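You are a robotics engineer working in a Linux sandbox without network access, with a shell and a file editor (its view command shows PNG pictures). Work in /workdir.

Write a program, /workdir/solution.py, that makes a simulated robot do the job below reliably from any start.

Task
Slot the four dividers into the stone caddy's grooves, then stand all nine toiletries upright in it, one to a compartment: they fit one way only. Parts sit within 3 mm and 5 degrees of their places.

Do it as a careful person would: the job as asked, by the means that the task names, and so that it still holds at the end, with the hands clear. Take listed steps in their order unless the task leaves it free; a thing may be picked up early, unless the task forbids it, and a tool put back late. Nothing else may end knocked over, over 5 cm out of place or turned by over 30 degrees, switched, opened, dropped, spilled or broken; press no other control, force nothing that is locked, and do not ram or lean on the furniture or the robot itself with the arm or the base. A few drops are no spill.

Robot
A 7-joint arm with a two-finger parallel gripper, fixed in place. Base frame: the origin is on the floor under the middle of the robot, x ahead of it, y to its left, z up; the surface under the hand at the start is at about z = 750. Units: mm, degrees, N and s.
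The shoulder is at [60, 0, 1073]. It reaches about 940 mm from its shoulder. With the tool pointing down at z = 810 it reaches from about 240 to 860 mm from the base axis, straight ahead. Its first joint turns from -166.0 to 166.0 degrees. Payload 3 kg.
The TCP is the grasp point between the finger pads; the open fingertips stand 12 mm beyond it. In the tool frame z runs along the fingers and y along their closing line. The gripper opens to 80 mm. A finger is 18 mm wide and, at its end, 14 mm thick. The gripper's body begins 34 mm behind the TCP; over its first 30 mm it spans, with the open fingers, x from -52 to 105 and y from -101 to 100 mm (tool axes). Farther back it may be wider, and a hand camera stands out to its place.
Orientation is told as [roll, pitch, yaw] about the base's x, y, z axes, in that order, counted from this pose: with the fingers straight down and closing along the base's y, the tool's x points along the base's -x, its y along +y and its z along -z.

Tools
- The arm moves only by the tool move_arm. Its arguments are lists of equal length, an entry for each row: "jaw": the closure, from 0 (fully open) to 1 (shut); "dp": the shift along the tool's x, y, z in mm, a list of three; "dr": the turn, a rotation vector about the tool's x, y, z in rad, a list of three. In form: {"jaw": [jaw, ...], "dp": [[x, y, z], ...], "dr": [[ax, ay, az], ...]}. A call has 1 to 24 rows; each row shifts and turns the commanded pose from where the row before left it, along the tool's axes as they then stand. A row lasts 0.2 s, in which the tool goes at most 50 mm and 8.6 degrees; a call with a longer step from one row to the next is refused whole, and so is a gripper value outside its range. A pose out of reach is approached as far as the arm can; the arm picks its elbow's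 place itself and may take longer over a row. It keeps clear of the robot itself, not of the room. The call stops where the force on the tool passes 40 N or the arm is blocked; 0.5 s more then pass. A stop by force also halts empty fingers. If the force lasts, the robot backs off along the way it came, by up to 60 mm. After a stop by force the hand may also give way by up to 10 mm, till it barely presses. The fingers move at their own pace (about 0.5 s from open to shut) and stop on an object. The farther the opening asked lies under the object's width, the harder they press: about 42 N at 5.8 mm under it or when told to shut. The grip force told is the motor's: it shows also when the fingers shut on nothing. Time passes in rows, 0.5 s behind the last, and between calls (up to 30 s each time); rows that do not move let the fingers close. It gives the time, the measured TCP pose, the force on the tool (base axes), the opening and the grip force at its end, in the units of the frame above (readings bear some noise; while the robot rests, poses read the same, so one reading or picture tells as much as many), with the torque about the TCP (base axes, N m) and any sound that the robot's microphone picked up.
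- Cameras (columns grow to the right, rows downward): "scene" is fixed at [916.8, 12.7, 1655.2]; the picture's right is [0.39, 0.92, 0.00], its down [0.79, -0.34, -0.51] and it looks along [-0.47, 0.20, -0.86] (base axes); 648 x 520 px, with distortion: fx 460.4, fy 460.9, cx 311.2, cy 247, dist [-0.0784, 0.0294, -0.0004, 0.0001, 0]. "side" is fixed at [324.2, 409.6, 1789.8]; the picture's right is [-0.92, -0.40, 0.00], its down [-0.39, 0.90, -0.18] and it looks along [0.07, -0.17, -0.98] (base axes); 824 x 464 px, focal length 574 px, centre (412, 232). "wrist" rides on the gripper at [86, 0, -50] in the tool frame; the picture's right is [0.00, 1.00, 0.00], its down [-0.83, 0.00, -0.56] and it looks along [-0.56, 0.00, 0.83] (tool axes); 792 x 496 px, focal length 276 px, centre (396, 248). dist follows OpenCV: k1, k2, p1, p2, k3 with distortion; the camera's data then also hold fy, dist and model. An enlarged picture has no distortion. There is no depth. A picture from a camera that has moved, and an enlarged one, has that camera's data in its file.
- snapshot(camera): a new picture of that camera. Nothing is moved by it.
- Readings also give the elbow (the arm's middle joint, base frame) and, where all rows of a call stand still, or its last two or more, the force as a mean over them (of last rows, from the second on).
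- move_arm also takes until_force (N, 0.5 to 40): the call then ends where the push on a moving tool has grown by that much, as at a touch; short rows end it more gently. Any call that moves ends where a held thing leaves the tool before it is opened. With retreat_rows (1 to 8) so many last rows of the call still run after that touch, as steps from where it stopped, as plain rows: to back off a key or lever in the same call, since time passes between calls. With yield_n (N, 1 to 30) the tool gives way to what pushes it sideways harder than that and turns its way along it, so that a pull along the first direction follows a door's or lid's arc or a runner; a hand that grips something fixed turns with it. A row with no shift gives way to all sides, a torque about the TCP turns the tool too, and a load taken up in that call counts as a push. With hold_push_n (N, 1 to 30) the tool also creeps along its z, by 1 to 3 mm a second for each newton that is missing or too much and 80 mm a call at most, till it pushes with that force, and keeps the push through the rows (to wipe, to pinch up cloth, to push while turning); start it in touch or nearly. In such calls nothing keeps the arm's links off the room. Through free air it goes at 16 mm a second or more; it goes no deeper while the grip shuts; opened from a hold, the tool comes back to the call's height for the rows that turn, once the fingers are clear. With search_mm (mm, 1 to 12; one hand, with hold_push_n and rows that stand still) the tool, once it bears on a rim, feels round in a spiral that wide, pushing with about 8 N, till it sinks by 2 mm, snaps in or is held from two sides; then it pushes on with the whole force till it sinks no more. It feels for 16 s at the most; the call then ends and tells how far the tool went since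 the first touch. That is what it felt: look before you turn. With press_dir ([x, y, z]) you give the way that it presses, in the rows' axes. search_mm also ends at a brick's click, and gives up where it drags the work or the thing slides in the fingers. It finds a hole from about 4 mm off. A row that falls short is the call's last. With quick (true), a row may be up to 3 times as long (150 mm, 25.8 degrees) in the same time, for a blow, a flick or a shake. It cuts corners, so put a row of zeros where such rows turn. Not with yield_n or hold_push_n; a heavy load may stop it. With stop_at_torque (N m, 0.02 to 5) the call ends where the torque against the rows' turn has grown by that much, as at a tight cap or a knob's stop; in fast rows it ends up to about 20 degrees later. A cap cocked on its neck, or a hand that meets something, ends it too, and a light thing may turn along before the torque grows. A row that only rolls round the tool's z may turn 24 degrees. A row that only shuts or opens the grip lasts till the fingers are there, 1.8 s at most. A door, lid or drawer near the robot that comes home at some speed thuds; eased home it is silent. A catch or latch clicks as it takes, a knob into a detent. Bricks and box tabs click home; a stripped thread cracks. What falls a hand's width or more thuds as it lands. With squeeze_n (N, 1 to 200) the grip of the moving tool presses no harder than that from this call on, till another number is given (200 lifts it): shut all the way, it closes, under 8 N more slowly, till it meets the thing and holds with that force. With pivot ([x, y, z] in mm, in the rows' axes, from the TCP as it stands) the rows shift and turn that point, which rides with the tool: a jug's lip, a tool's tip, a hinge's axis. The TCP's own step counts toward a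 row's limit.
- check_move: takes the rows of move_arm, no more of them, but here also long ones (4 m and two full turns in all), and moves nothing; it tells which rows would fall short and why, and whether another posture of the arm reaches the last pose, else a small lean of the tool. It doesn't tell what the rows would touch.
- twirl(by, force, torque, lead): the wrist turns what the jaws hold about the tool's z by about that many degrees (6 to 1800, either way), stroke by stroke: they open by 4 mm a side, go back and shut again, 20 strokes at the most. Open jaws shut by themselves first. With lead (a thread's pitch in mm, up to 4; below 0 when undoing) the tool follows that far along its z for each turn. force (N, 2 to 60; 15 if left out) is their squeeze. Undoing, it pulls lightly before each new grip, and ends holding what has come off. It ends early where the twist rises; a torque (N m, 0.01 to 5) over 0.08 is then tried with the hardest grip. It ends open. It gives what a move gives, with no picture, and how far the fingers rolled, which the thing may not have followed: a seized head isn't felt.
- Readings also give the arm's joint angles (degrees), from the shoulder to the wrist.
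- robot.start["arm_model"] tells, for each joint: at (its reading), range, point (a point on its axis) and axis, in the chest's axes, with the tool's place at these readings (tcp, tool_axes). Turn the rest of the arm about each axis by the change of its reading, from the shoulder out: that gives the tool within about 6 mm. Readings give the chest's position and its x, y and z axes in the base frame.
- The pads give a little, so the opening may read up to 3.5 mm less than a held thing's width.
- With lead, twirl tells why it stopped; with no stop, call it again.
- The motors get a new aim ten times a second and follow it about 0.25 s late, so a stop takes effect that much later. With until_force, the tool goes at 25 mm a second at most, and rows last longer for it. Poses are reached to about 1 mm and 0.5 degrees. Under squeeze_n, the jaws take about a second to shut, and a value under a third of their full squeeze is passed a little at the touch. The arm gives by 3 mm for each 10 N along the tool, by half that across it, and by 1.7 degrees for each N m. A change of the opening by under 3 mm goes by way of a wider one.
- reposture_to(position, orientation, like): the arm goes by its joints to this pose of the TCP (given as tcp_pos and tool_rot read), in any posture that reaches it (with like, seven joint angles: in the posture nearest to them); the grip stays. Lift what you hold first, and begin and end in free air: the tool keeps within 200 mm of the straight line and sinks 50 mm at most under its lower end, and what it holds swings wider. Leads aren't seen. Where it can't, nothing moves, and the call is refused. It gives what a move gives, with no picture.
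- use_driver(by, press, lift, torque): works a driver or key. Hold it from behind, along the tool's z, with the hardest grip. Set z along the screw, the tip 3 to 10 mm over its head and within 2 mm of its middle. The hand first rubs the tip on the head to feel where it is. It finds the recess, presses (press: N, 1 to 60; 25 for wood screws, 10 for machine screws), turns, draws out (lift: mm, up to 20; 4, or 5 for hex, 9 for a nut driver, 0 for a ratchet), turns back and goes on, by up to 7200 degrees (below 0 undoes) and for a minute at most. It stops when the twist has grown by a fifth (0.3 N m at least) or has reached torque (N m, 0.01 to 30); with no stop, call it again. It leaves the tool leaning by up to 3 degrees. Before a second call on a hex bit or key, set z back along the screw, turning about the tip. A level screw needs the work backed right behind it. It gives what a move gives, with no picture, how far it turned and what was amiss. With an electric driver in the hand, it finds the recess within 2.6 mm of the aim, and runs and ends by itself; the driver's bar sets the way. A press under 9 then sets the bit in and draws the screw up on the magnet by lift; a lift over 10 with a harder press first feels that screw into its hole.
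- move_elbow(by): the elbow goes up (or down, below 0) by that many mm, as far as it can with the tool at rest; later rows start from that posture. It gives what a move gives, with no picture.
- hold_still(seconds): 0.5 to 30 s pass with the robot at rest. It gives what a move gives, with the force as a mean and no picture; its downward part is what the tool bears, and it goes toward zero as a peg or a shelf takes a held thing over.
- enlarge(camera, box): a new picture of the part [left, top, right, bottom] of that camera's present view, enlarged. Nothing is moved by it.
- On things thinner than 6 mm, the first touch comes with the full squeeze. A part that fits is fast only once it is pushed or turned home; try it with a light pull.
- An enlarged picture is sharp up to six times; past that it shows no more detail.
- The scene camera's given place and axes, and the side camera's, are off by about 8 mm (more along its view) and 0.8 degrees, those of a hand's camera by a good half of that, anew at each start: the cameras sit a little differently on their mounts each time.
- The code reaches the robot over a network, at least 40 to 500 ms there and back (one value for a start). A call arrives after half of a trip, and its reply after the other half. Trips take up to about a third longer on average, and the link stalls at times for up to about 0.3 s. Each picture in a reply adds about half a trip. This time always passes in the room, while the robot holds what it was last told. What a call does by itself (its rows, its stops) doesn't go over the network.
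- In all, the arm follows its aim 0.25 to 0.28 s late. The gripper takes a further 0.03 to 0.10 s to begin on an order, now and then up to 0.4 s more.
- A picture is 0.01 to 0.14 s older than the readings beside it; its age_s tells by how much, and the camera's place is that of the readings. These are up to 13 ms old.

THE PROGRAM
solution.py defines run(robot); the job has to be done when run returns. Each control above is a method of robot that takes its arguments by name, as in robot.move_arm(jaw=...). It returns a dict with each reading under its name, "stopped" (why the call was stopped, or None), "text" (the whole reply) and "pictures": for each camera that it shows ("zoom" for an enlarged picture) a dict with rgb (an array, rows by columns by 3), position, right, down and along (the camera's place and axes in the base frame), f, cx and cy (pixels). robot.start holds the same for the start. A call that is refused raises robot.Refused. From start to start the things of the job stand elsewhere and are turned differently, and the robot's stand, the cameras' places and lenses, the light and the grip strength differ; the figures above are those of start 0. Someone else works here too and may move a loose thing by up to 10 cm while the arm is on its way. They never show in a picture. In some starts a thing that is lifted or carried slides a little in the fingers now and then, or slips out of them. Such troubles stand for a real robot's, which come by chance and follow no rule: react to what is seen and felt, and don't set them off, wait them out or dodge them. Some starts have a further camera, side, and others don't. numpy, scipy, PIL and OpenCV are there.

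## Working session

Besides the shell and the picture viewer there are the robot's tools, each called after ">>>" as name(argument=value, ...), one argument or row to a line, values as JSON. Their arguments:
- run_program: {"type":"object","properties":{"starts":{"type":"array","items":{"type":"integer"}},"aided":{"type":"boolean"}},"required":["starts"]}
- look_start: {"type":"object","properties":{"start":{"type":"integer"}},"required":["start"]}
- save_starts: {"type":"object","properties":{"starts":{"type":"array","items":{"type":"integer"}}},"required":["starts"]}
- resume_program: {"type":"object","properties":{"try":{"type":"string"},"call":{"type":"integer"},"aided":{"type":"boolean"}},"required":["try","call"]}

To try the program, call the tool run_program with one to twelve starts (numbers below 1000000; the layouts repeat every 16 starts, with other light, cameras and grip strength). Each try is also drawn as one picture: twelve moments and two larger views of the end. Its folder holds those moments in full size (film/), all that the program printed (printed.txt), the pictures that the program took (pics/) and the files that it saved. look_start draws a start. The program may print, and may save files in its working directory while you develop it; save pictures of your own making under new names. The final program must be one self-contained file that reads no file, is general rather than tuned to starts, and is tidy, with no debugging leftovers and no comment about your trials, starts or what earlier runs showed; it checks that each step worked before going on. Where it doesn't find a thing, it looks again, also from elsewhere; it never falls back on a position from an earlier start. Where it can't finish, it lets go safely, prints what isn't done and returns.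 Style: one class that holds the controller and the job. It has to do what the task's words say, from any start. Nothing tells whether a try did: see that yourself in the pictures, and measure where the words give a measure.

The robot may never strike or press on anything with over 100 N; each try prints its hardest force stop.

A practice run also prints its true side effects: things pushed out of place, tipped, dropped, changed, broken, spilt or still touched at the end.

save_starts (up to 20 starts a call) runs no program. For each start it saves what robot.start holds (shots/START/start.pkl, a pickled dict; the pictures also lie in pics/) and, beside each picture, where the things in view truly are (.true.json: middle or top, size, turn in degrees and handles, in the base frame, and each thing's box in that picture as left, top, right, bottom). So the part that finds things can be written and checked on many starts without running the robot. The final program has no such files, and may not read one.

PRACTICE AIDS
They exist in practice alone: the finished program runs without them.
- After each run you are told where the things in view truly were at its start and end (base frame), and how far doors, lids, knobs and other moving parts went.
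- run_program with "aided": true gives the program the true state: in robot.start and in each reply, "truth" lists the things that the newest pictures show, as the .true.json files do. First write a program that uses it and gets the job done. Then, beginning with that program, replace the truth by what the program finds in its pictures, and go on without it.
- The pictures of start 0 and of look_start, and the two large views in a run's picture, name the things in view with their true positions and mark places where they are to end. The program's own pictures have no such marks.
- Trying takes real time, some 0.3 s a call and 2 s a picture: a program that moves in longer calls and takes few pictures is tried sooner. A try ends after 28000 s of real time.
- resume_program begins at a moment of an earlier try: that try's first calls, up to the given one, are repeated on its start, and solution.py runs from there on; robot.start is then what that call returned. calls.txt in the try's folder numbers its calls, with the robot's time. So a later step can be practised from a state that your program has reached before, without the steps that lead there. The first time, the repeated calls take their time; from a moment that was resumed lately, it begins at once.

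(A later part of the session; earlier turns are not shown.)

```bash
cd /workdir && cat src/b_vision.py
```

```text
# ---------------------------------------------------------------- pictures

def make_view(picture):
    """A picture with its camera; `told` is the camera's pose as the robot gives it."""
    told = shift(picture["position"])
    axes = np.array([picture["right"], picture["down"], picture["along"]], float).T
    told[:3, :3] = Rotation.from_matrix(axes).as_matrix()
    rgb = cv2.GaussianBlur(np.asarray(picture["rgb"], np.float32), (0, 0), 0.8)
    return Record(rgb=rgb, told=told, camera=told, f=float(picture["f"]),
                  centre=np.array([picture["cx"], picture["cy"]], float) - 0.5,
                  size=np.array(rgb.shape[1::-1]), stone=np.ones(3), hand=[], maps={})


def project(view, points):
    seen = (points - view.camera[:3, 3]) @ view.camera[:3, :3]
    return seen[..., :2] / np.maximum(seen[..., 2:], 1e-3) * view.f + view.centre


def in_frame(view, pixels, border=2):
    return ((pixels > border) & (pixels < view.size - 1 - border)).all(-1)


def sample(image, pixels):
    """The image at an array of pixel positions."""
    grid = np.clip(pixels, -1e4, 1e4).astype(np.float32).reshape(-1, 2)
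    count = len(grid)
    grid = np.resize(grid, (count // 512 + 1, 512, 2))
    values = cv2.remap(image, grid, None, cv2.INTER_LINEAR, borderMode=cv2.BORDER_REPLICATE)
    return values.reshape(-1, *image.shape[2:])[:count].reshape(pixels.shape[:-1] + image.shape[2:])


def pixels_per_mm(view, point):
    return view.f / max((point - view.camera[:3, 3]) @ view.camera[:3, 2], 30.0)


def balanced(view):
    """The picture in units of the stone's colour."""
    if "balanced" not in view.maps:
        view.maps["balanced"] = (view.rgb / view.stone).astype(np.float32)
    return view.maps["balanced"]


def likeness(view, colour):
    """For each pixel, from 0 to 1, how well it has that colour."""
    if colour not in view.maps:
        hue, saturation, value = cv2.split(cv2.cvtColor(balanced(view), cv2.COLOR_RGB2HSV))
        aim, tolerance, least, most = COLOURS[colour]
        strength = (ramp(value, 0.3, 0.5) if colour == "white"
                    else ramp(saturation * value, 0.03, 0.07))
        view.maps[colour] = (
            ramp(np.abs((hue - aim + 180) % 360 - 180), tolerance, 0.6 * tolerance) * strength
            * ramp(saturation, least - 0.05, least + 0.05)
            * ramp(saturation, most + 0.05, most - 0.05)).astype(np.float32)
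    return view.maps[colour]


def body_likeness(view, colour):
    """The likeness with the holes filled that labels leave in it.  White counts the more, the
    brighter it is than the stone."""
    plain = likeness(view, colour)
    if colour == "white":
        return plain * ramp(balanced(view).min(2), 0.8, 1.5).astype(np.float32)
    if colour not in LABELLED:
        return plain
    size = int(LABEL_SIZE * view.f / (view.camera[2, 3] - TABLE_Z - 50)) | 1
    return cv2.morphologyEx(plain, cv2.MORPH_CLOSE, np.ones((size, size), np.uint8))


def contrast(a, b):
    """From 0 to 1, how plainly two balanced colours differ."""
    return ramp(norm(a - b, axis=-1) / (norm(a + b, axis=-1) / 2 + 0.3), 0.03, 0.18)


def uncovered(view, screens):
    """1 where the picture isn't covered by the screens, a list of (pose, solid)."""
    free = np.ones(view.rgb.shape[:2], np.float32)
    for pose, part in screens:
        corners = apply(pose, part.mid + (part.core - part.mid) * part.half / (part.half - part.edge))
        if ((corners - view.camera[:3, 3]) @ view.camera[:3, 2]).min() > 2:
            pixels = np.round(project(view, corners)).astype(np.int32)
            cv2.fillConvexPoly(free, cv2.convexHull(pixels), 0.0)
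    free[[0, -1]] = free[:, [0, -1]] = 0
    return cv2.erode(free, np.ones((3, 3), np.uint8))


def unobstructed(view):
    """1 where the picture isn't covered by the fingers."""
    if "open" not in view.maps:
        view.maps["open"] = uncovered(view, view.hand)
    return view.maps["open"]


def depth_map(view, screens):
    """For each pixel, how far ahead of the camera the screens are."""
    rows, columns = (np.arange(1.5, size, 4) for size in view.size[::-1])
    rays = np.c_[(lattice(rows, columns)[:, ::-1] - view.centre) / view.f,
                 np.ones(len(rows) * len(columns))]
    depths = first_hits(view.camera[:3, 3], apply(view.camera, rays), screens, 0.5)
    depths = np.minimum(depths, 1e4).astype(np.float32).reshape(len(rows), -1)
    return cv2.resize(depths, tuple(view.size), interpolation=cv2.INTER_NEAREST)


def outline(view, part, pose, spacing):
    """Points about `spacing` mm apart on a solid's silhouette, and their outward normals."""
    core, eye = apply(pose, part.core), view.camera[:3, 3]
    if ((core - eye) @ view.camera[:3, 2]).min() < 5:
        return np.empty((0, 3)), np.empty((0, 3))
    starts = core[cv2.convexHull(project(view, core).astype(np.float32), returnPoints=False)[:, 0]]
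    sides = np.roll(starts, -1, 0) - starts
    normals = np.cross(sides, starts - eye)
    lengths = norm(normals, axis=1) / norm(starts + sides / 2 - eye, axis=1) + 1e-9
    if part.colour == "wood":       # a divider's narrow ends tell most, so they get more points
        lengths = np.where(np.abs(sides @ pose[:3, 1]) > 1, np.maximum(lengths, 20), lengths)
    ends = np.cumsum(lengths)
    along = np.arange(spacing / 2, ends[-1], spacing)
    side = np.searchsorted(ends, along)
    points = starts[side] + sides[side] * (1 - (ends[side] - along) / lengths[side])[:, None]
    normals = unit(normals[side])
    normals *= np.sign(np.sum(normals * (points - core.mean(0)), 1))[:, None]
    return points + part.edge * normals, normals


def visible_outlines(view, thing, pose, spacing, screens):
    """For each part of a thing: the part, and the points and normals of its outline in sight."""
    for part in thing.parts:
        points, normals = outline(view, part, pose, spacing)
        own = [(pose, other) for other in thing.parts if other is not part]
        eye = view.camera[:3, 3]
        hidden = screened(eye, points, own, 0.0) | screened(eye, points, screens, 0.7)
        yield part, points[~hidden], normals[~hidden]


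def outline_marks(view, part, points, normals):
    """For outline points: has the inside the part's colour, unlike the outside; are they seen."""
    step = min(2.2, part.half.min() * 0.9) * normals
    inner, outer = project(view, points - step), project(view, points + step)
    marks = sample(likeness(view, part.colour), inner)
    marks *= contrast(sample(balanced(view), inner), sample(balanced(view), outer))
    if part.colour != "white":
        marks *= 1 - 0.6 * sample(likeness(view, part.colour), outer)
    seen = sample(unobstructed(view), inner) * sample(unobstructed(view), outer)
    return marks * seen, seen


def match_edges(view, points, normals, reach, colour=None):
    """Find the picture's edge within `reach` pixels across each point of a model's edge."""
    pixels = project(view, points)
    across = unit((normals @ view.camera[:3, :3])[:, :2])
    along = across[:, ::-1] * (1, -1)
    steps = np.arange(-reach - 2, reach + 3)
    comb = (pixels[:, None, None] + steps[:, None, None] * across[:, None, None]
            + np.array([-1.5, 0, 1.5])[:, None] * along[:, None, None])
    profile = sample(view.rgb, comb).mean(2)
    slope = norm(profile[:, 2:] - profile[:, :-2], axis=2)
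    merit = np.minimum(slope, 10 + 0.3 * slope) * np.exp(-0.5 * (steps[1:-1] / reach) ** 2)
    if colour:
        inner = sample(likeness(view, colour), comb[:, 1:-1, 1] - 2.5 * across[:, None])
        outer = sample(likeness(view, colour), comb[:, 1:-1, 1] + 2.5 * across[:, None])
        merit *= (0.3 + inner) * (1.3 - outer * (0.5 if colour == "white" else 1.0))
    peak = (slope[:, 1:-1] >= slope[:, :-2]) & (slope[:, 1:-1] >= slope[:, 2:])
    row, best = np.arange(len(points)), (merit[:, 1:-1] * peak).argmax(1) + 1
    before, top, after = slope[row, best - 1], slope[row, best], slope[row, best + 1]
    offset = steps[best + 1] + 0.5 * (before - after) / np.minimum(before - 2 * top + after, -1e-6)
    found = peak[row, best - 1] & (top > 3) & in_frame(view, pixels)
    return Record(view=view, points=points[found], across=across[found],
                  pixels=(pixels + offset[:, None] * across)[found],
                  sought=int(in_frame(view, pixels).sum()))


def misses(match, points):
    """By how many pixels the points miss their matched edges, and the gradient of that."""
    view = match.view
    seen = apply(inv(view.camera), points)
    lean = np.sum(match.across * seen[:, :2], 1) / seen[:, 2]
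    gradient = np.c_[match.across, -lean] * (view.f / seen[:, 2:])
    miss = np.sum((project(view, points) - match.pixels) * match.across, 1)
    return miss, gradient @ view.camera[:3, :3].T


def by_merit(fit):
    return fit[0]


def robust_step(miss, slopes, scale, drift, prior):
    """A Gauss-Newton step that heeds no outliers and is drawn back toward zero drift."""
    weighted = slopes.T * (0.3 / (1 + (miss / scale) ** 2) ** 2)
    return -np.linalg.solve(weighted @ slopes + prior, weighted @ miss + prior @ drift)


def fit_pose(matcher, pose, pivot, axes, spread, reaches):
    """Fit a pose to edges.  `spread` tells how far it may shift along and turn about `axes`.

    `matcher(pose, reach)` gives the matched edges.  Returns the pose, the share of the edges in
    sight that support it, and the matches.
    """
    basis = np.kron(np.eye(2), axes)
    prior = basis @ np.diag(np.asarray(spread, float) ** -2) @ basis.T
    anchor, drift, fitted = apply(inv(pose), pivot), np.zeros(6), pose
    for reach in reaches:
        matches, start = matcher(fitted, reach), inv(fitted)
        if not sum(len(match.points) for match in matches):
            return fitted, 0.0, matches
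        for _ in range(3):
            centre, rows = apply(fitted, anchor), []
            for match in matches:
                points = apply(fitted @ start, match.points)
                miss, gradient = misses(match, points)
                zoom = np.full(len(miss), pixels_per_mm(match.view, centre))
                rows.append(np.c_[miss, zoom, gradient,
                                  np.radians(np.cross(points - centre, gradient))])
            rows = np.vstack(rows)
            miss, zoom = rows[:, :2].T
            scale = np.maximum(0.6, 0.45 * reach * zoom)
            drift += robust_step(miss, rows[:, 2:], scale, drift, prior)
            fitted = shift(pivot + drift[:3]) @ spin(drift[3:]) @ shift(-pivot) @ pose
    supported = np.sum(np.abs(miss) < np.maximum(1.2, 0.3 * zoom))
    return fitted, supported / max(sum(match.sought for match in matches), 1), matches


def breed(score, spots, scatter):
    """Poses in any attitude near the spots, bred from random ones for a high `score`.

    `score(turns, places)` rates rotation matrices with their positions.  The best come first.
    """
    chance, lines, brood = np.random.default_rng(0), 48, 20
    turns = Rotation.random(6000, chance)
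    places = chance.choice(spots, len(turns)) + chance.normal(0, scatter, (len(turns), 3))
    marks = score(turns.as_matrix(), places)
    for size in np.geomspace(1, 0.06, 28):
        if len(marks) > lines * brood:
            best = np.argsort(-marks)[:lines]
        else:
            best = marks.reshape(lines, brood).argmax(1) + brood * np.arange(lines)
        parents = np.repeat(best, brood)
        change = chance.normal(0, size, (len(parents), 6)) * (chance.random((len(parents), 6)) < 0.5)
        change[::brood] = 0
        turns = turns[parents] * Rotation.from_rotvec(0.45 * change[:, :3])
        places = places[parents] + 11 * change[:, 3:]
        marks = score(turns.as_matrix(), places)
    best = marks.reshape(lines, brood).argmax(1) + brood * np.arange(lines)
    return [shift(places[index]) @ spin(turns[index].as_rotvec(degrees=True))
            for index in best[np.argsort(-marks[best])]]


def notch_marks(view, thing, pose):
    """From 0 to 1, how plainly a view shows a divider's notches where the pose has them."""
    face = np.sign(apply(inv(pose), view.camera[:3, 3])[1]) * DIVIDER_THICKNESS / 2
    marks = []
    for notch in thing.notches:
        points = notch + lattice((-6, -1, 0, 1, 6), [face], np.arange(-5, 6, 2))
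        left, *inside, right = sample(balanced(view), project(view, apply(pose, points))).reshape(5, -1, 3)
        marks.append(max(np.minimum(contrast(middle, left), contrast(middle, right)).mean()
                         for middle in inside))
    return np.mean(marks)


def print_on(view, thing, screens):
    """The area of print that a view shows on a toiletry's sides, and the print's mean height."""
    body, eye = thing.parts[0], view.camera[:3, 3]
    heights = np.arange(0.1, 0.9, 0.5 / thing.height) * thing.height
    if thing.round:
        angles = np.arange(0, 2 * np.pi, 0.5 / body.half[0])
        normals = np.c_[np.cos(angles), np.sin(angles), 0 * angles]
        girth = normals * body.half
    else:
        girth = lattice((-body.half[0], body.half[0]), np.arange(4 - body.half[1], body.half[1] - 4, 0.5), [0])
        normals = np.sign(girth) * (1, 0, 0)
    points = apply(thing.pose, girth + heights[:, None, None] * UP)
    pixels = project(view, points)
    facing = np.sum(unit(eye - points) * (normals @ thing.pose[:3, :3].T), -1) > 0.4
    hidden = screened(eye, points.reshape(-1, 3), screens, 4.0).reshape(facing.shape)
    seen = cv2.erode((facing & ~hidden & in_frame(view, pixels)).astype(np.uint8), np.ones((7, 7), np.uint8))
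    light = (40 * np.log(sample(view.rgb, pixels).sum(2) + 30)).clip(0, 255).astype(np.uint8)
    lighter = light.astype(float) - cv2.medianBlur(light, 21)
    ink = seen * ((-lighter if body.colour == "white" else lighter) > 7)
    return ink.sum() / 4, ink.sum(1) @ heights / max(ink.sum(), 1)


def board_guesses(views):
    """Likely poses of the caddy: a light block on a dark oblong with light table round it."""
    step, count = 8.0, 260
    cells = lattice((np.arange(count) - 60) * step, (np.arange(count) - 120) * step, [TABLE_Z + 15])
    local = lattice(np.arange(-55, 56) * step, np.arange(-55, 56) * step, [0])
    yaws = np.arange(0, 360, 4)
    scores = np.zeros((len(yaws), count, count), np.float32)
    for view in views:
        pixels = project(view, cells)
        seen = sample(unobstructed(view), pixels).reshape(count, count)
        light = sample(np.log(view.rgb.mean(2) + 5), pixels).reshape(count, count) * seen
        for index, yaw in enumerate(yaws):
            spots = apply(turn("z", -yaw), local)[:, :2]
            beyond = (np.abs(spots - BOARD_MIDDLE) - BOARD_HALF).max(1)
            on_caddy = (np.abs(spots) - OUTER_HALF).max(1)
            table = (beyond > 5) & (beyond < 60) & (spots[:, 1] > BOARD_MIDDLE[1] - BOARD_HALF[1])
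            means = []
            for region in (on_caddy < 0, table, (beyond < -5) & (on_caddy > 5)):
                kernel = (region / region.sum()).reshape(111, 111).astype(np.float32)
                share = cv2.filter2D(seen, -1, kernel)
                mean = cv2.filter2D(light, -1, kernel) / np.maximum(share, 0.01)
                means.append(np.where(share > 0.6, mean, np.nan))
            scores[index] += np.nan_to_num(np.minimum(means[0], means[1]) - means[2])
    guesses = []
    for _ in range(3):
        index, i, j = np.unravel_index(scores.argmax(), scores.shape)
        x, y, _ = cells[i * count + j]
        guesses.append(shift(x, y, TABLE_Z + BOARD_THICKNESS) @ turn("z", yaws[index]))
        scores[:, max(i - 10, 0):i + 11, max(j - 10, 0):j + 11] = -9
    return guesses
```

```bash
cd /workdir && sed -n 1,330p src/c_see.py
```

```text
class CaddyJob:
    """The robot's controller, its picture of the table, and the job."""

    def __init__(self, robot):
        self.robot = robot
        self.take_reply(robot.start)    # sets the tool's pose, the opening, force and torque
        self.aim, self.jaw = self.tool, 0.0     # as commanded
        self.trim = np.zeros(3)         # what the arm lacks of its aim, as learnt in short steps
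        self.shoulder = (np.array(robot.start["chest position"], float)
                         + robot.start["arm_model"]["point"][0])
        self.mount = np.eye(4)          # the wrist camera's true pose, from its told pose
        self.stone = np.ones(3)         # the colour of the caddy's rim in that camera
        self.caddy = None
        self.dividers, self.toiletries = make_dividers(), make_toiletries()
        self.things = self.dividers + self.toiletries
        self.racks = []                 # points on the racks that the dividers were found in
        self.held = None                # the thing in the fingers
        self.hold = None                # its pose in the tool's frame
        self.sighting = None            # how it was last seen there

    # ------------------------------------------------------------ looking

    def picture(self, points=None):
        """A picture from the wrist, enlarged round the points if any are given."""
        if points is None:
            view = make_view(self.robot.snapshot(camera="wrist")["pictures"]["wrist"])
        else:
            wide = make_view(self.robot.start["pictures"]["wrist"])
            wide.camera = self.tool @ WRIST_CAMERA @ self.mount
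            pixels = project(wide, points)
            middle = np.clip((pixels.min(0) + pixels.max(0)) / 2, 50, wide.size - 50)
            half = wide.size * np.clip(((np.ptp(pixels, axis=0) + 40) / wide.size).max(), 0.2, 1) / 2
            corner = np.clip(middle - half, 0, wide.size - 2 * half)
            box = [int(value) for value in (*corner, *(corner + 2 * half))]
            view = make_view(self.robot.enlarge(camera="wrist", box=box)["pictures"]["zoom"])
        self.tool = view.told @ inv(WRIST_CAMERA)
        view.hand = [(self.tool, part) for part in fingers(self.width) + PALM[:1]]
        return self.calibrated(view)

    def calibrated(self, view):
        view.camera, view.stone, view.maps = view.told @ self.mount, self.stone, {}
        return view

    def look_from(self, eye, target, heading, points=None):
        """Picture the target from the eye's place, or as near to it as the arm gets."""
        yaw = bearing(target - self.shoulder) + heading
        ahead = apply(turn("z", -yaw), target - eye)
        tilt = np.clip(25 - np.degrees(np.arctan2(ahead[0], -ahead[2])), -25, 22)
        tool = placed(turn("z", yaw) @ turn("y", tilt) @ DOWN, WRIST_CAMERA[:3, 3], eye)
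        self.travel(self.within_reach(tool, EASY_SPAN - 10))
        return self.picture(points)

    def look_round(self, target, points):
        """Close pictures of the points round a target, from four sides."""
        facing = bearing(target - self.shoulder)
        return [self.look_from(target + apply(turn("z", facing + heading), (-back, 0, height)),
                               target, heading, points)
                for heading, back, height in ((-85, 140, 200), (0, -70, 250), (0, 140, 200),
                                              (85, 140, 200))]

    def overview(self, forward=-160.0, height=400.0, sweep=(0, -230, 230)):
        """Pictures that cover the board and the table round it."""
        self.set_opening(FULL_OPENING)
        views = []
        for x in sweep:
            eye = apply(self.caddy, (x, forward, height))
            target = apply(self.caddy, (x, forward + 70, 0))
            heading = bearing(self.caddy[:3, 1]) - bearing(target - self.shoulder)
            views.append(self.look_from(eye, target, wrapped(heading)))
        return views

    def fit_caddy(self, view, guess, radius):
        """The caddy as one view shows it within `radius` of a guess: pose, support, matches."""
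        rims = [rim_edges(outer) for outer in (False, True)]
        grey = cv2.GaussianBlur(np.log(view.rgb.mean(2) + 10), (0, 0),
                                0.7 * pixels_per_mm(view, guess[:3, 3]))
        slope = np.hypot(*np.gradient(grey))
        slope = np.minimum(slope, np.percentile(slope, 97))
        slope = cv2.GaussianBlur(slope, (0, 0), pixels_per_mm(view, guess[:3, 3]))
        corners = np.vstack([rim[0] for rim in rims])[::4]
        grid = np.arange(-radius, radius + 1, 2.0)
        offsets, nearer = lattice(grid, grid, [0]), unit((view.camera - guess)[:3, 3])

        def search(pose):
            fit = sample(slope, project(view, apply(pose, corners) + offsets[:, None])).mean(1)
            return fit.max(), shift(offsets[fit.argmax()]) @ pose

        def matcher(pose, reach):
            matches = []
            for points, directions in rims if reach > 1 else rims[:1]:
                points, eye = apply(pose, points), view.camera[:3, 3]
                normals = unit(np.cross(directions @ pose[:3, :3].T, points - eye))
                clear = ~screened(eye, points, view.hand, 3.0)
                pixels = max(2, round(reach * pixels_per_mm(view, pose[:3, 3])))
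                matches.append(match_edges(view, points[clear], normals[clear], pixels))
            return matches

        fits = []
        for distance in range(-24, 25, 8):
            pose = max((search(shift(distance * nearer) @ guess @ turn("z", yaw))
                        for yaw in np.linspace(-radius / 5, radius / 5, 7)), key=by_merit)[1]
            fits.append(fit_pose(matcher, pose, apply(pose, (0, 0, RIM)), np.eye(3),
                                 (9, 9, 9, 1, 1, 5), (4, 3, 2, 1, 0.6)))
        return max(fits, key=lambda fit: fit[1])

    def calibrate(self, sightings):
        """Solve for the caddy's pose and the camera's mount from (pose, matches) of many views."""
        guess, drift = self.caddy, np.zeros(10)
        prior = np.diag(np.array([6, 6, 8, 0.6, 0.6, 0.6, 50, 50, 50, 10.0]) ** -2)
        for scale in (50, 20, 5, 2, 1, 0.7, 0.7, 0.7):
            rows = []
            for pose, match in sightings:
                camera = self.calibrated(match.view).camera
                points = apply(self.caddy @ inv(pose), match.points)
                miss, gradient = misses(match, points)
                swing = np.radians(np.cross(points - camera[:3, 3], gradient))
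                twist = np.radians(np.cross(points - self.caddy[:3, 3], gradient))
                rows.append(np.c_[miss, -gradient @ camera[:3, :3], -swing @ camera[:3, :3],
                                  gradient, twist[:, 2]])
            rows = np.vstack(rows)
            drift += robust_step(rows[:, 0], rows[:, 1:], scale, drift, prior)
            self.mount = shift(drift[:3]) @ spin(drift[3:6])
            self.caddy = shift(drift[6:9]) @ guess @ turn("z", drift[9])
        return np.median(np.abs(rows[:, 0]))

    def find_caddy(self):
        """Locate the caddy, and calibrate the wrist camera on it.  Tells if that worked."""
        views = [make_view(picture) for picture in self.robot.start["pictures"].values()]
        for attempt in range(6):
            self.mount, self.caddy = np.eye(4), board_guesses(views)[attempt % 3]
            views.append(self.overview(sweep=(0,))[0])
            if self.study_caddy(views[-1]):
                return True
        return False

    def study_caddy(self, wide):
        pose, support, matches = max(
            (self.fit_caddy(wide, self.caddy @ turn("z", yaw), 40) for yaw in (0, 180)),
            key=lambda fit: fit[1])
        if support < 0.7:
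            return False
        self.caddy = (shift(*pose[:2, 3], TABLE_Z + BOARD_THICKNESS)
                      @ turn("z", bearing(pose[:3, 0])))
        sightings = [(pose, matches[0])]
        rim = apply(self.caddy, rim_edges(True)[0])
        target = apply(self.caddy, (0, 0, RIM))
        facing = bearing(target - self.shoulder)
        for heading, back, height in ((-80, 130, 190), (-75, 10, 250), (0, 150, 170),
                                      (0, 20, 240), (80, 130, 190), (85, 10, 250)):
            eye = target + apply(turn("z", facing + heading), (-back, 0, height))
            view = self.look_from(eye, target, heading, rim)
            pose, support, matches = self.fit_caddy(view, self.caddy, 20)
            if support > 0.78:
                sightings.append((pose, matches[0]))
        if len(sightings) < 5 or self.calibrate(sightings) > 0.6:
            return False
        band = apply(self.caddy, rim_edges(True)[0] * (0.96, 0.96, 1))
        self.stone = np.median(sample(wide.rgb, project(self.calibrated(wide), band)), 0)
        return True

    def ground(self, points):
        """The height of the table, the board or the caddy's floor under each point."""
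        local = apply(inv(self.caddy), points)[..., :2]
        on_board = (np.abs(local - BOARD_MIDDLE) < BOARD_HALF).all(-1)
        in_caddy = (np.abs(local) < OUTER_HALF).all(-1)
        return self.caddy[2, 3] + np.where(in_caddy, FLOOR, np.where(on_board, 0, -BOARD_THICKNESS))

    def screens(self, view, thing):
        """What may hide a thing in a view, as (pose, solid)."""
        return (view.hand + [(self.caddy, wall) for wall in CADDY_WALLS]
                + [(other.pose, part) for other in self.things
                   if other is not thing and other.pose is not None for part in other.parts])

    def fit_thing(self, thing, pose, views, spread, reaches, frame=None):
        """Fit a thing's outline: (merit from 0 to 1, pose).

        `spread` is in the base's axes, or about the given frame.
        """
        screens = [self.screens(view, thing) for view in views]

        def matcher(pose, reach):
            matches = []
            for view, around in zip(views, screens):
                scale = pixels_per_mm(view, pose[:3, 3])
                for part, points, normals in visible_outlines(view, thing, pose,
                                                              max(1.0, 3 / scale), around):
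                    if len(points):
                        matches.append(match_edges(view, points, normals,
                                                   max(2, round(reach * scale)), part.colour))
            return matches

        if frame is None:
            frame = shift(apply(pose, thing.parts[0].mid))
        pose, support, _ = fit_pose(matcher, pose, frame[:3, 3], frame[:3, :3], spread, reaches)
        agreement = self.agreement(thing, [pose], views)[0].item()
        return support * np.sqrt(agreement) * self.plausible(thing, pose), pose

    def plausible(self, thing, pose):
        """From 0 to 1: a thing can't be sunk into the ground or be off the table."""
        points = apply(pose, thing.skin)
        middle = apply(inv(self.caddy) @ pose, thing.middle)[:2]
        on_table = (middle > SEARCH_AREA[0]).all() and (middle < SEARCH_AREA[1]).all()
        return on_table * ramp(np.percentile(self.ground(points) - points[:, 2], 95), 10, 4)

    def agreement(self, thing, poses, views, offsets=np.zeros((1, 3)), careful=True):
        """How well the views show the thing, from 0 to 1, for each pose (rows) and offset.

        Also returns the length of outline in sight.  If `careful`, other things may hide it.
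        """
        total, count = np.zeros((2, len(poses), len(offsets)))
        for view in views:
            around = self.screens(view, thing) if careful else []
            for row, pose in enumerate(poses):
                for part, points, normals in visible_outlines(view, thing, pose, 5.0, around):
                    if len(points):
                        marks, seen = outline_marks(view, part, points + offsets[:, None], normals)
                        weight = 1.0 if part is thing.parts[0] else 0.6
                        total[row] += weight * marks.sum(1)
                        count[row] += weight * seen.sum(1)
        return total / (count + 3), 5.0 * count

    def best_fit(self, thing, poses, views, offsets, spread, frame=None, count=3):
        """Try the poses with each of the offsets, and refine the best: (merit, pose)."""
        marks = self.agreement(thing, poses, views, offsets, careful=False)[0]
        return max((self.fit_thing(thing, shift(offsets[marks[row].argmax()]) @ poses[row], views,
                                   spread, (5, 4, 3, 2, 1), frame)
                    for row in np.argsort(-marks.max(1))[:count]), key=by_merit)

    def colour_map(self, thing, views, heights, step):
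        """Columns of the given heights over the ground: their middles, a map of how well all views
        show the thing's colour there, and which of them are in the work area."""
        axes = [np.arange(low - 40, high + 40, step) for low, high in SEARCH_AREA.T]
        local = lattice(*axes, [0])
        within = ((local[:, :2] > SEARCH_AREA[0]) & (local[:, :2] < SEARCH_AREA[1])).all(1)
        cells = apply(self.caddy, local)
        cells[:, 2] = self.ground(cells)
        columns = cells + np.reshape(heights, (-1, 1, 1)) * UP
        total, count = np.zeros((2, len(cells)), np.float32)
        for view in views:
            pixels = project(view, columns)
            others = [screen for screen in self.screens(view, thing) if screen[0] is not self.caddy]
            seen = sample(uncovered(view, others), pixels)
            total += (seen * sample(body_likeness(view, thing.parts[0].colour), pixels)).mean(0)
            count += seen.mean(0)
        colour = ((total / np.maximum(count, 1.5)) ** 2).reshape(len(axes[0]), -1)
        return columns.mean(0), colour, within & (gaps(KEEP_OUT, local) > 8)

    def likely_poses(self, thing, views):
        """Sets of poses, standing and then lying, at blobs of a toiletry's colour and size."""
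        body, step = thing.parts[0], 4.0
        rests = [(np.eye(4), 10 if thing.round else 180)]
        rests += [(turn("x", 90) @ turn("z", roll), 360 if len(thing.parts) > 1 else 180)
                  for roll in ((0,) if thing.round else (0, 90))]
        disc = cv2.getStructuringElement(cv2.MORPH_ELLIPSE, [int(3.2 * norm(body.half[:2]) / step) | 1] * 2)
        maps = []
        for rest, _ in rests:
            heights = np.abs(rest[2, :3]) @ body.half * np.array([0.1, 1, 1.9])
            cells, blobs, within = self.colour_map(thing, views, heights, step)
            blobs = cv2.GaussianBlur(cv2.morphologyEx(blobs, cv2.MORPH_TOPHAT, disc), (0, 0),
                                     0.6 * body.half[:2].mean() / step)
            maps.append((cells, blobs.ravel() * within))
        for _ in range(5):
            for (rest, turns), (cells, merit) in zip(rests, maps):
                spot = cells[merit.argmax()]
                if merit.max() > 0.04:
                    yield [placed(turn("z", yaw) @ rest, body.mid, spot)
                           for yaw in range(0, turns, 10)]
                merit[norm(cells[:, :2] - spot[:2], axis=1) < 30] = 0

    def find_toiletry(self, thing, views):
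        """The best fit of a toiletry that stands or lies on the ground: (merit, pose)."""
        best = (0.0, None)
        for count, poses in enumerate(self.likely_poses(thing, views)):
            best = max(best, self.best_fit(thing, poses, views, square(18), (8, 8, 4, 4, 4, 15)),
                       key=by_merit)
            if best[0] > (0.8 if count < 2 else 0.68):
                break
        return best

    def wooden_strips(self, thing, views):
        """Poses of upright dividers under strips of wood of about their length."""
        step = 2.0
        cells, wood, within = self.colour_map(thing, views, DIVIDER_HEIGHT - 1, step)
        local = lattice(np.arange(-56, 57) * step, np.arange(-56, 57) * step, [0])
        merit, way = np.zeros((2, *wood.shape), np.float32)
        for yaw in np.arange(0, 180, 2.0):
            along, across = np.abs(apply(turn("z", -yaw), local)[:, :2].T)
            inside = (along < 68) & (across < 2)
            beside = (along < 68) & (np.abs(across - 12) < 2)
            beyond = (np.abs(along - 98) < 12) & (across < 2)
            kernel = inside / inside.sum() - beside / beside.sum() - beyond / beyond.sum()
            response = cv2.filter2D(wood, -1, kernel.reshape(113, 113).astype(np.float32))
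            way[response > merit] = yaw
            merit = np.maximum(merit, response)
        merit, way = merit.ravel() * within, way.ravel() + bearing(self.caddy[:3, 0])
        for _ in range(7):
            best = merit.argmax()
            if merit[best] < 0.2:
                return
            strip = shift(cells[best]) @ turn("z", way[best])
            yield raised(strip, 1 - DIVIDER_HEIGHT)
            merit[(np.abs(apply(inv(strip), cells)[:, :2]) < (90, 14)).all(1)] = 0

    def missing_dividers(self):
        """One divider of each kind of which any is sought in the racks."""
        return list({thing.name: thing for thing in self.dividers
                     if thing.pose is None and thing.lost_at is None}.values())

    def find_dividers(self, views):
        """Look closely at each strip of wood, from either side, till no divider is missing."""
        for guess in self.wooden_strips(self.missing_dividers()[0], views):
            middle = apply(guess, (0, 0, DIVIDER_HEIGHT / 2))
            corners = apply(guess, lattice((-105, 105), (-15, 15), (0, DIVIDER_HEIGHT)))
            side = guess[:3, 1] * np.sign(guess[:3, 1] @ (middle - self.shoulder))
            heading = bearing(side) - bearing(middle - self.shoulder)
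            for eye in middle + 215 * UP + 105 * np.array([side, -side]):
                close = [self.look_from(eye, middle, heading, corners)]
                if self.identify_divider(guess, close, views):
                    break
            if not self.missing_dividers():
                return

    def identify_divider(self, guess, close, views):
        """Tell which of the missing dividers, if any, is near the guess, and which way round."""
        offsets = lattice(np.arange(-24, 25, 2.0), (-3, 0, 3), [0]) @ guess[:3, :3].T
        fits = []
        for thing in self.missing_dividers():
            pose = self.best_fit(thing, [guess], close, offsets, (4, 4, 1, 1, 1, 3))[1]
            merit, pose = self.fit_thing(thing, pose, close + views, (3, 3, 2, 2, 2, 2), (2, 1))
```

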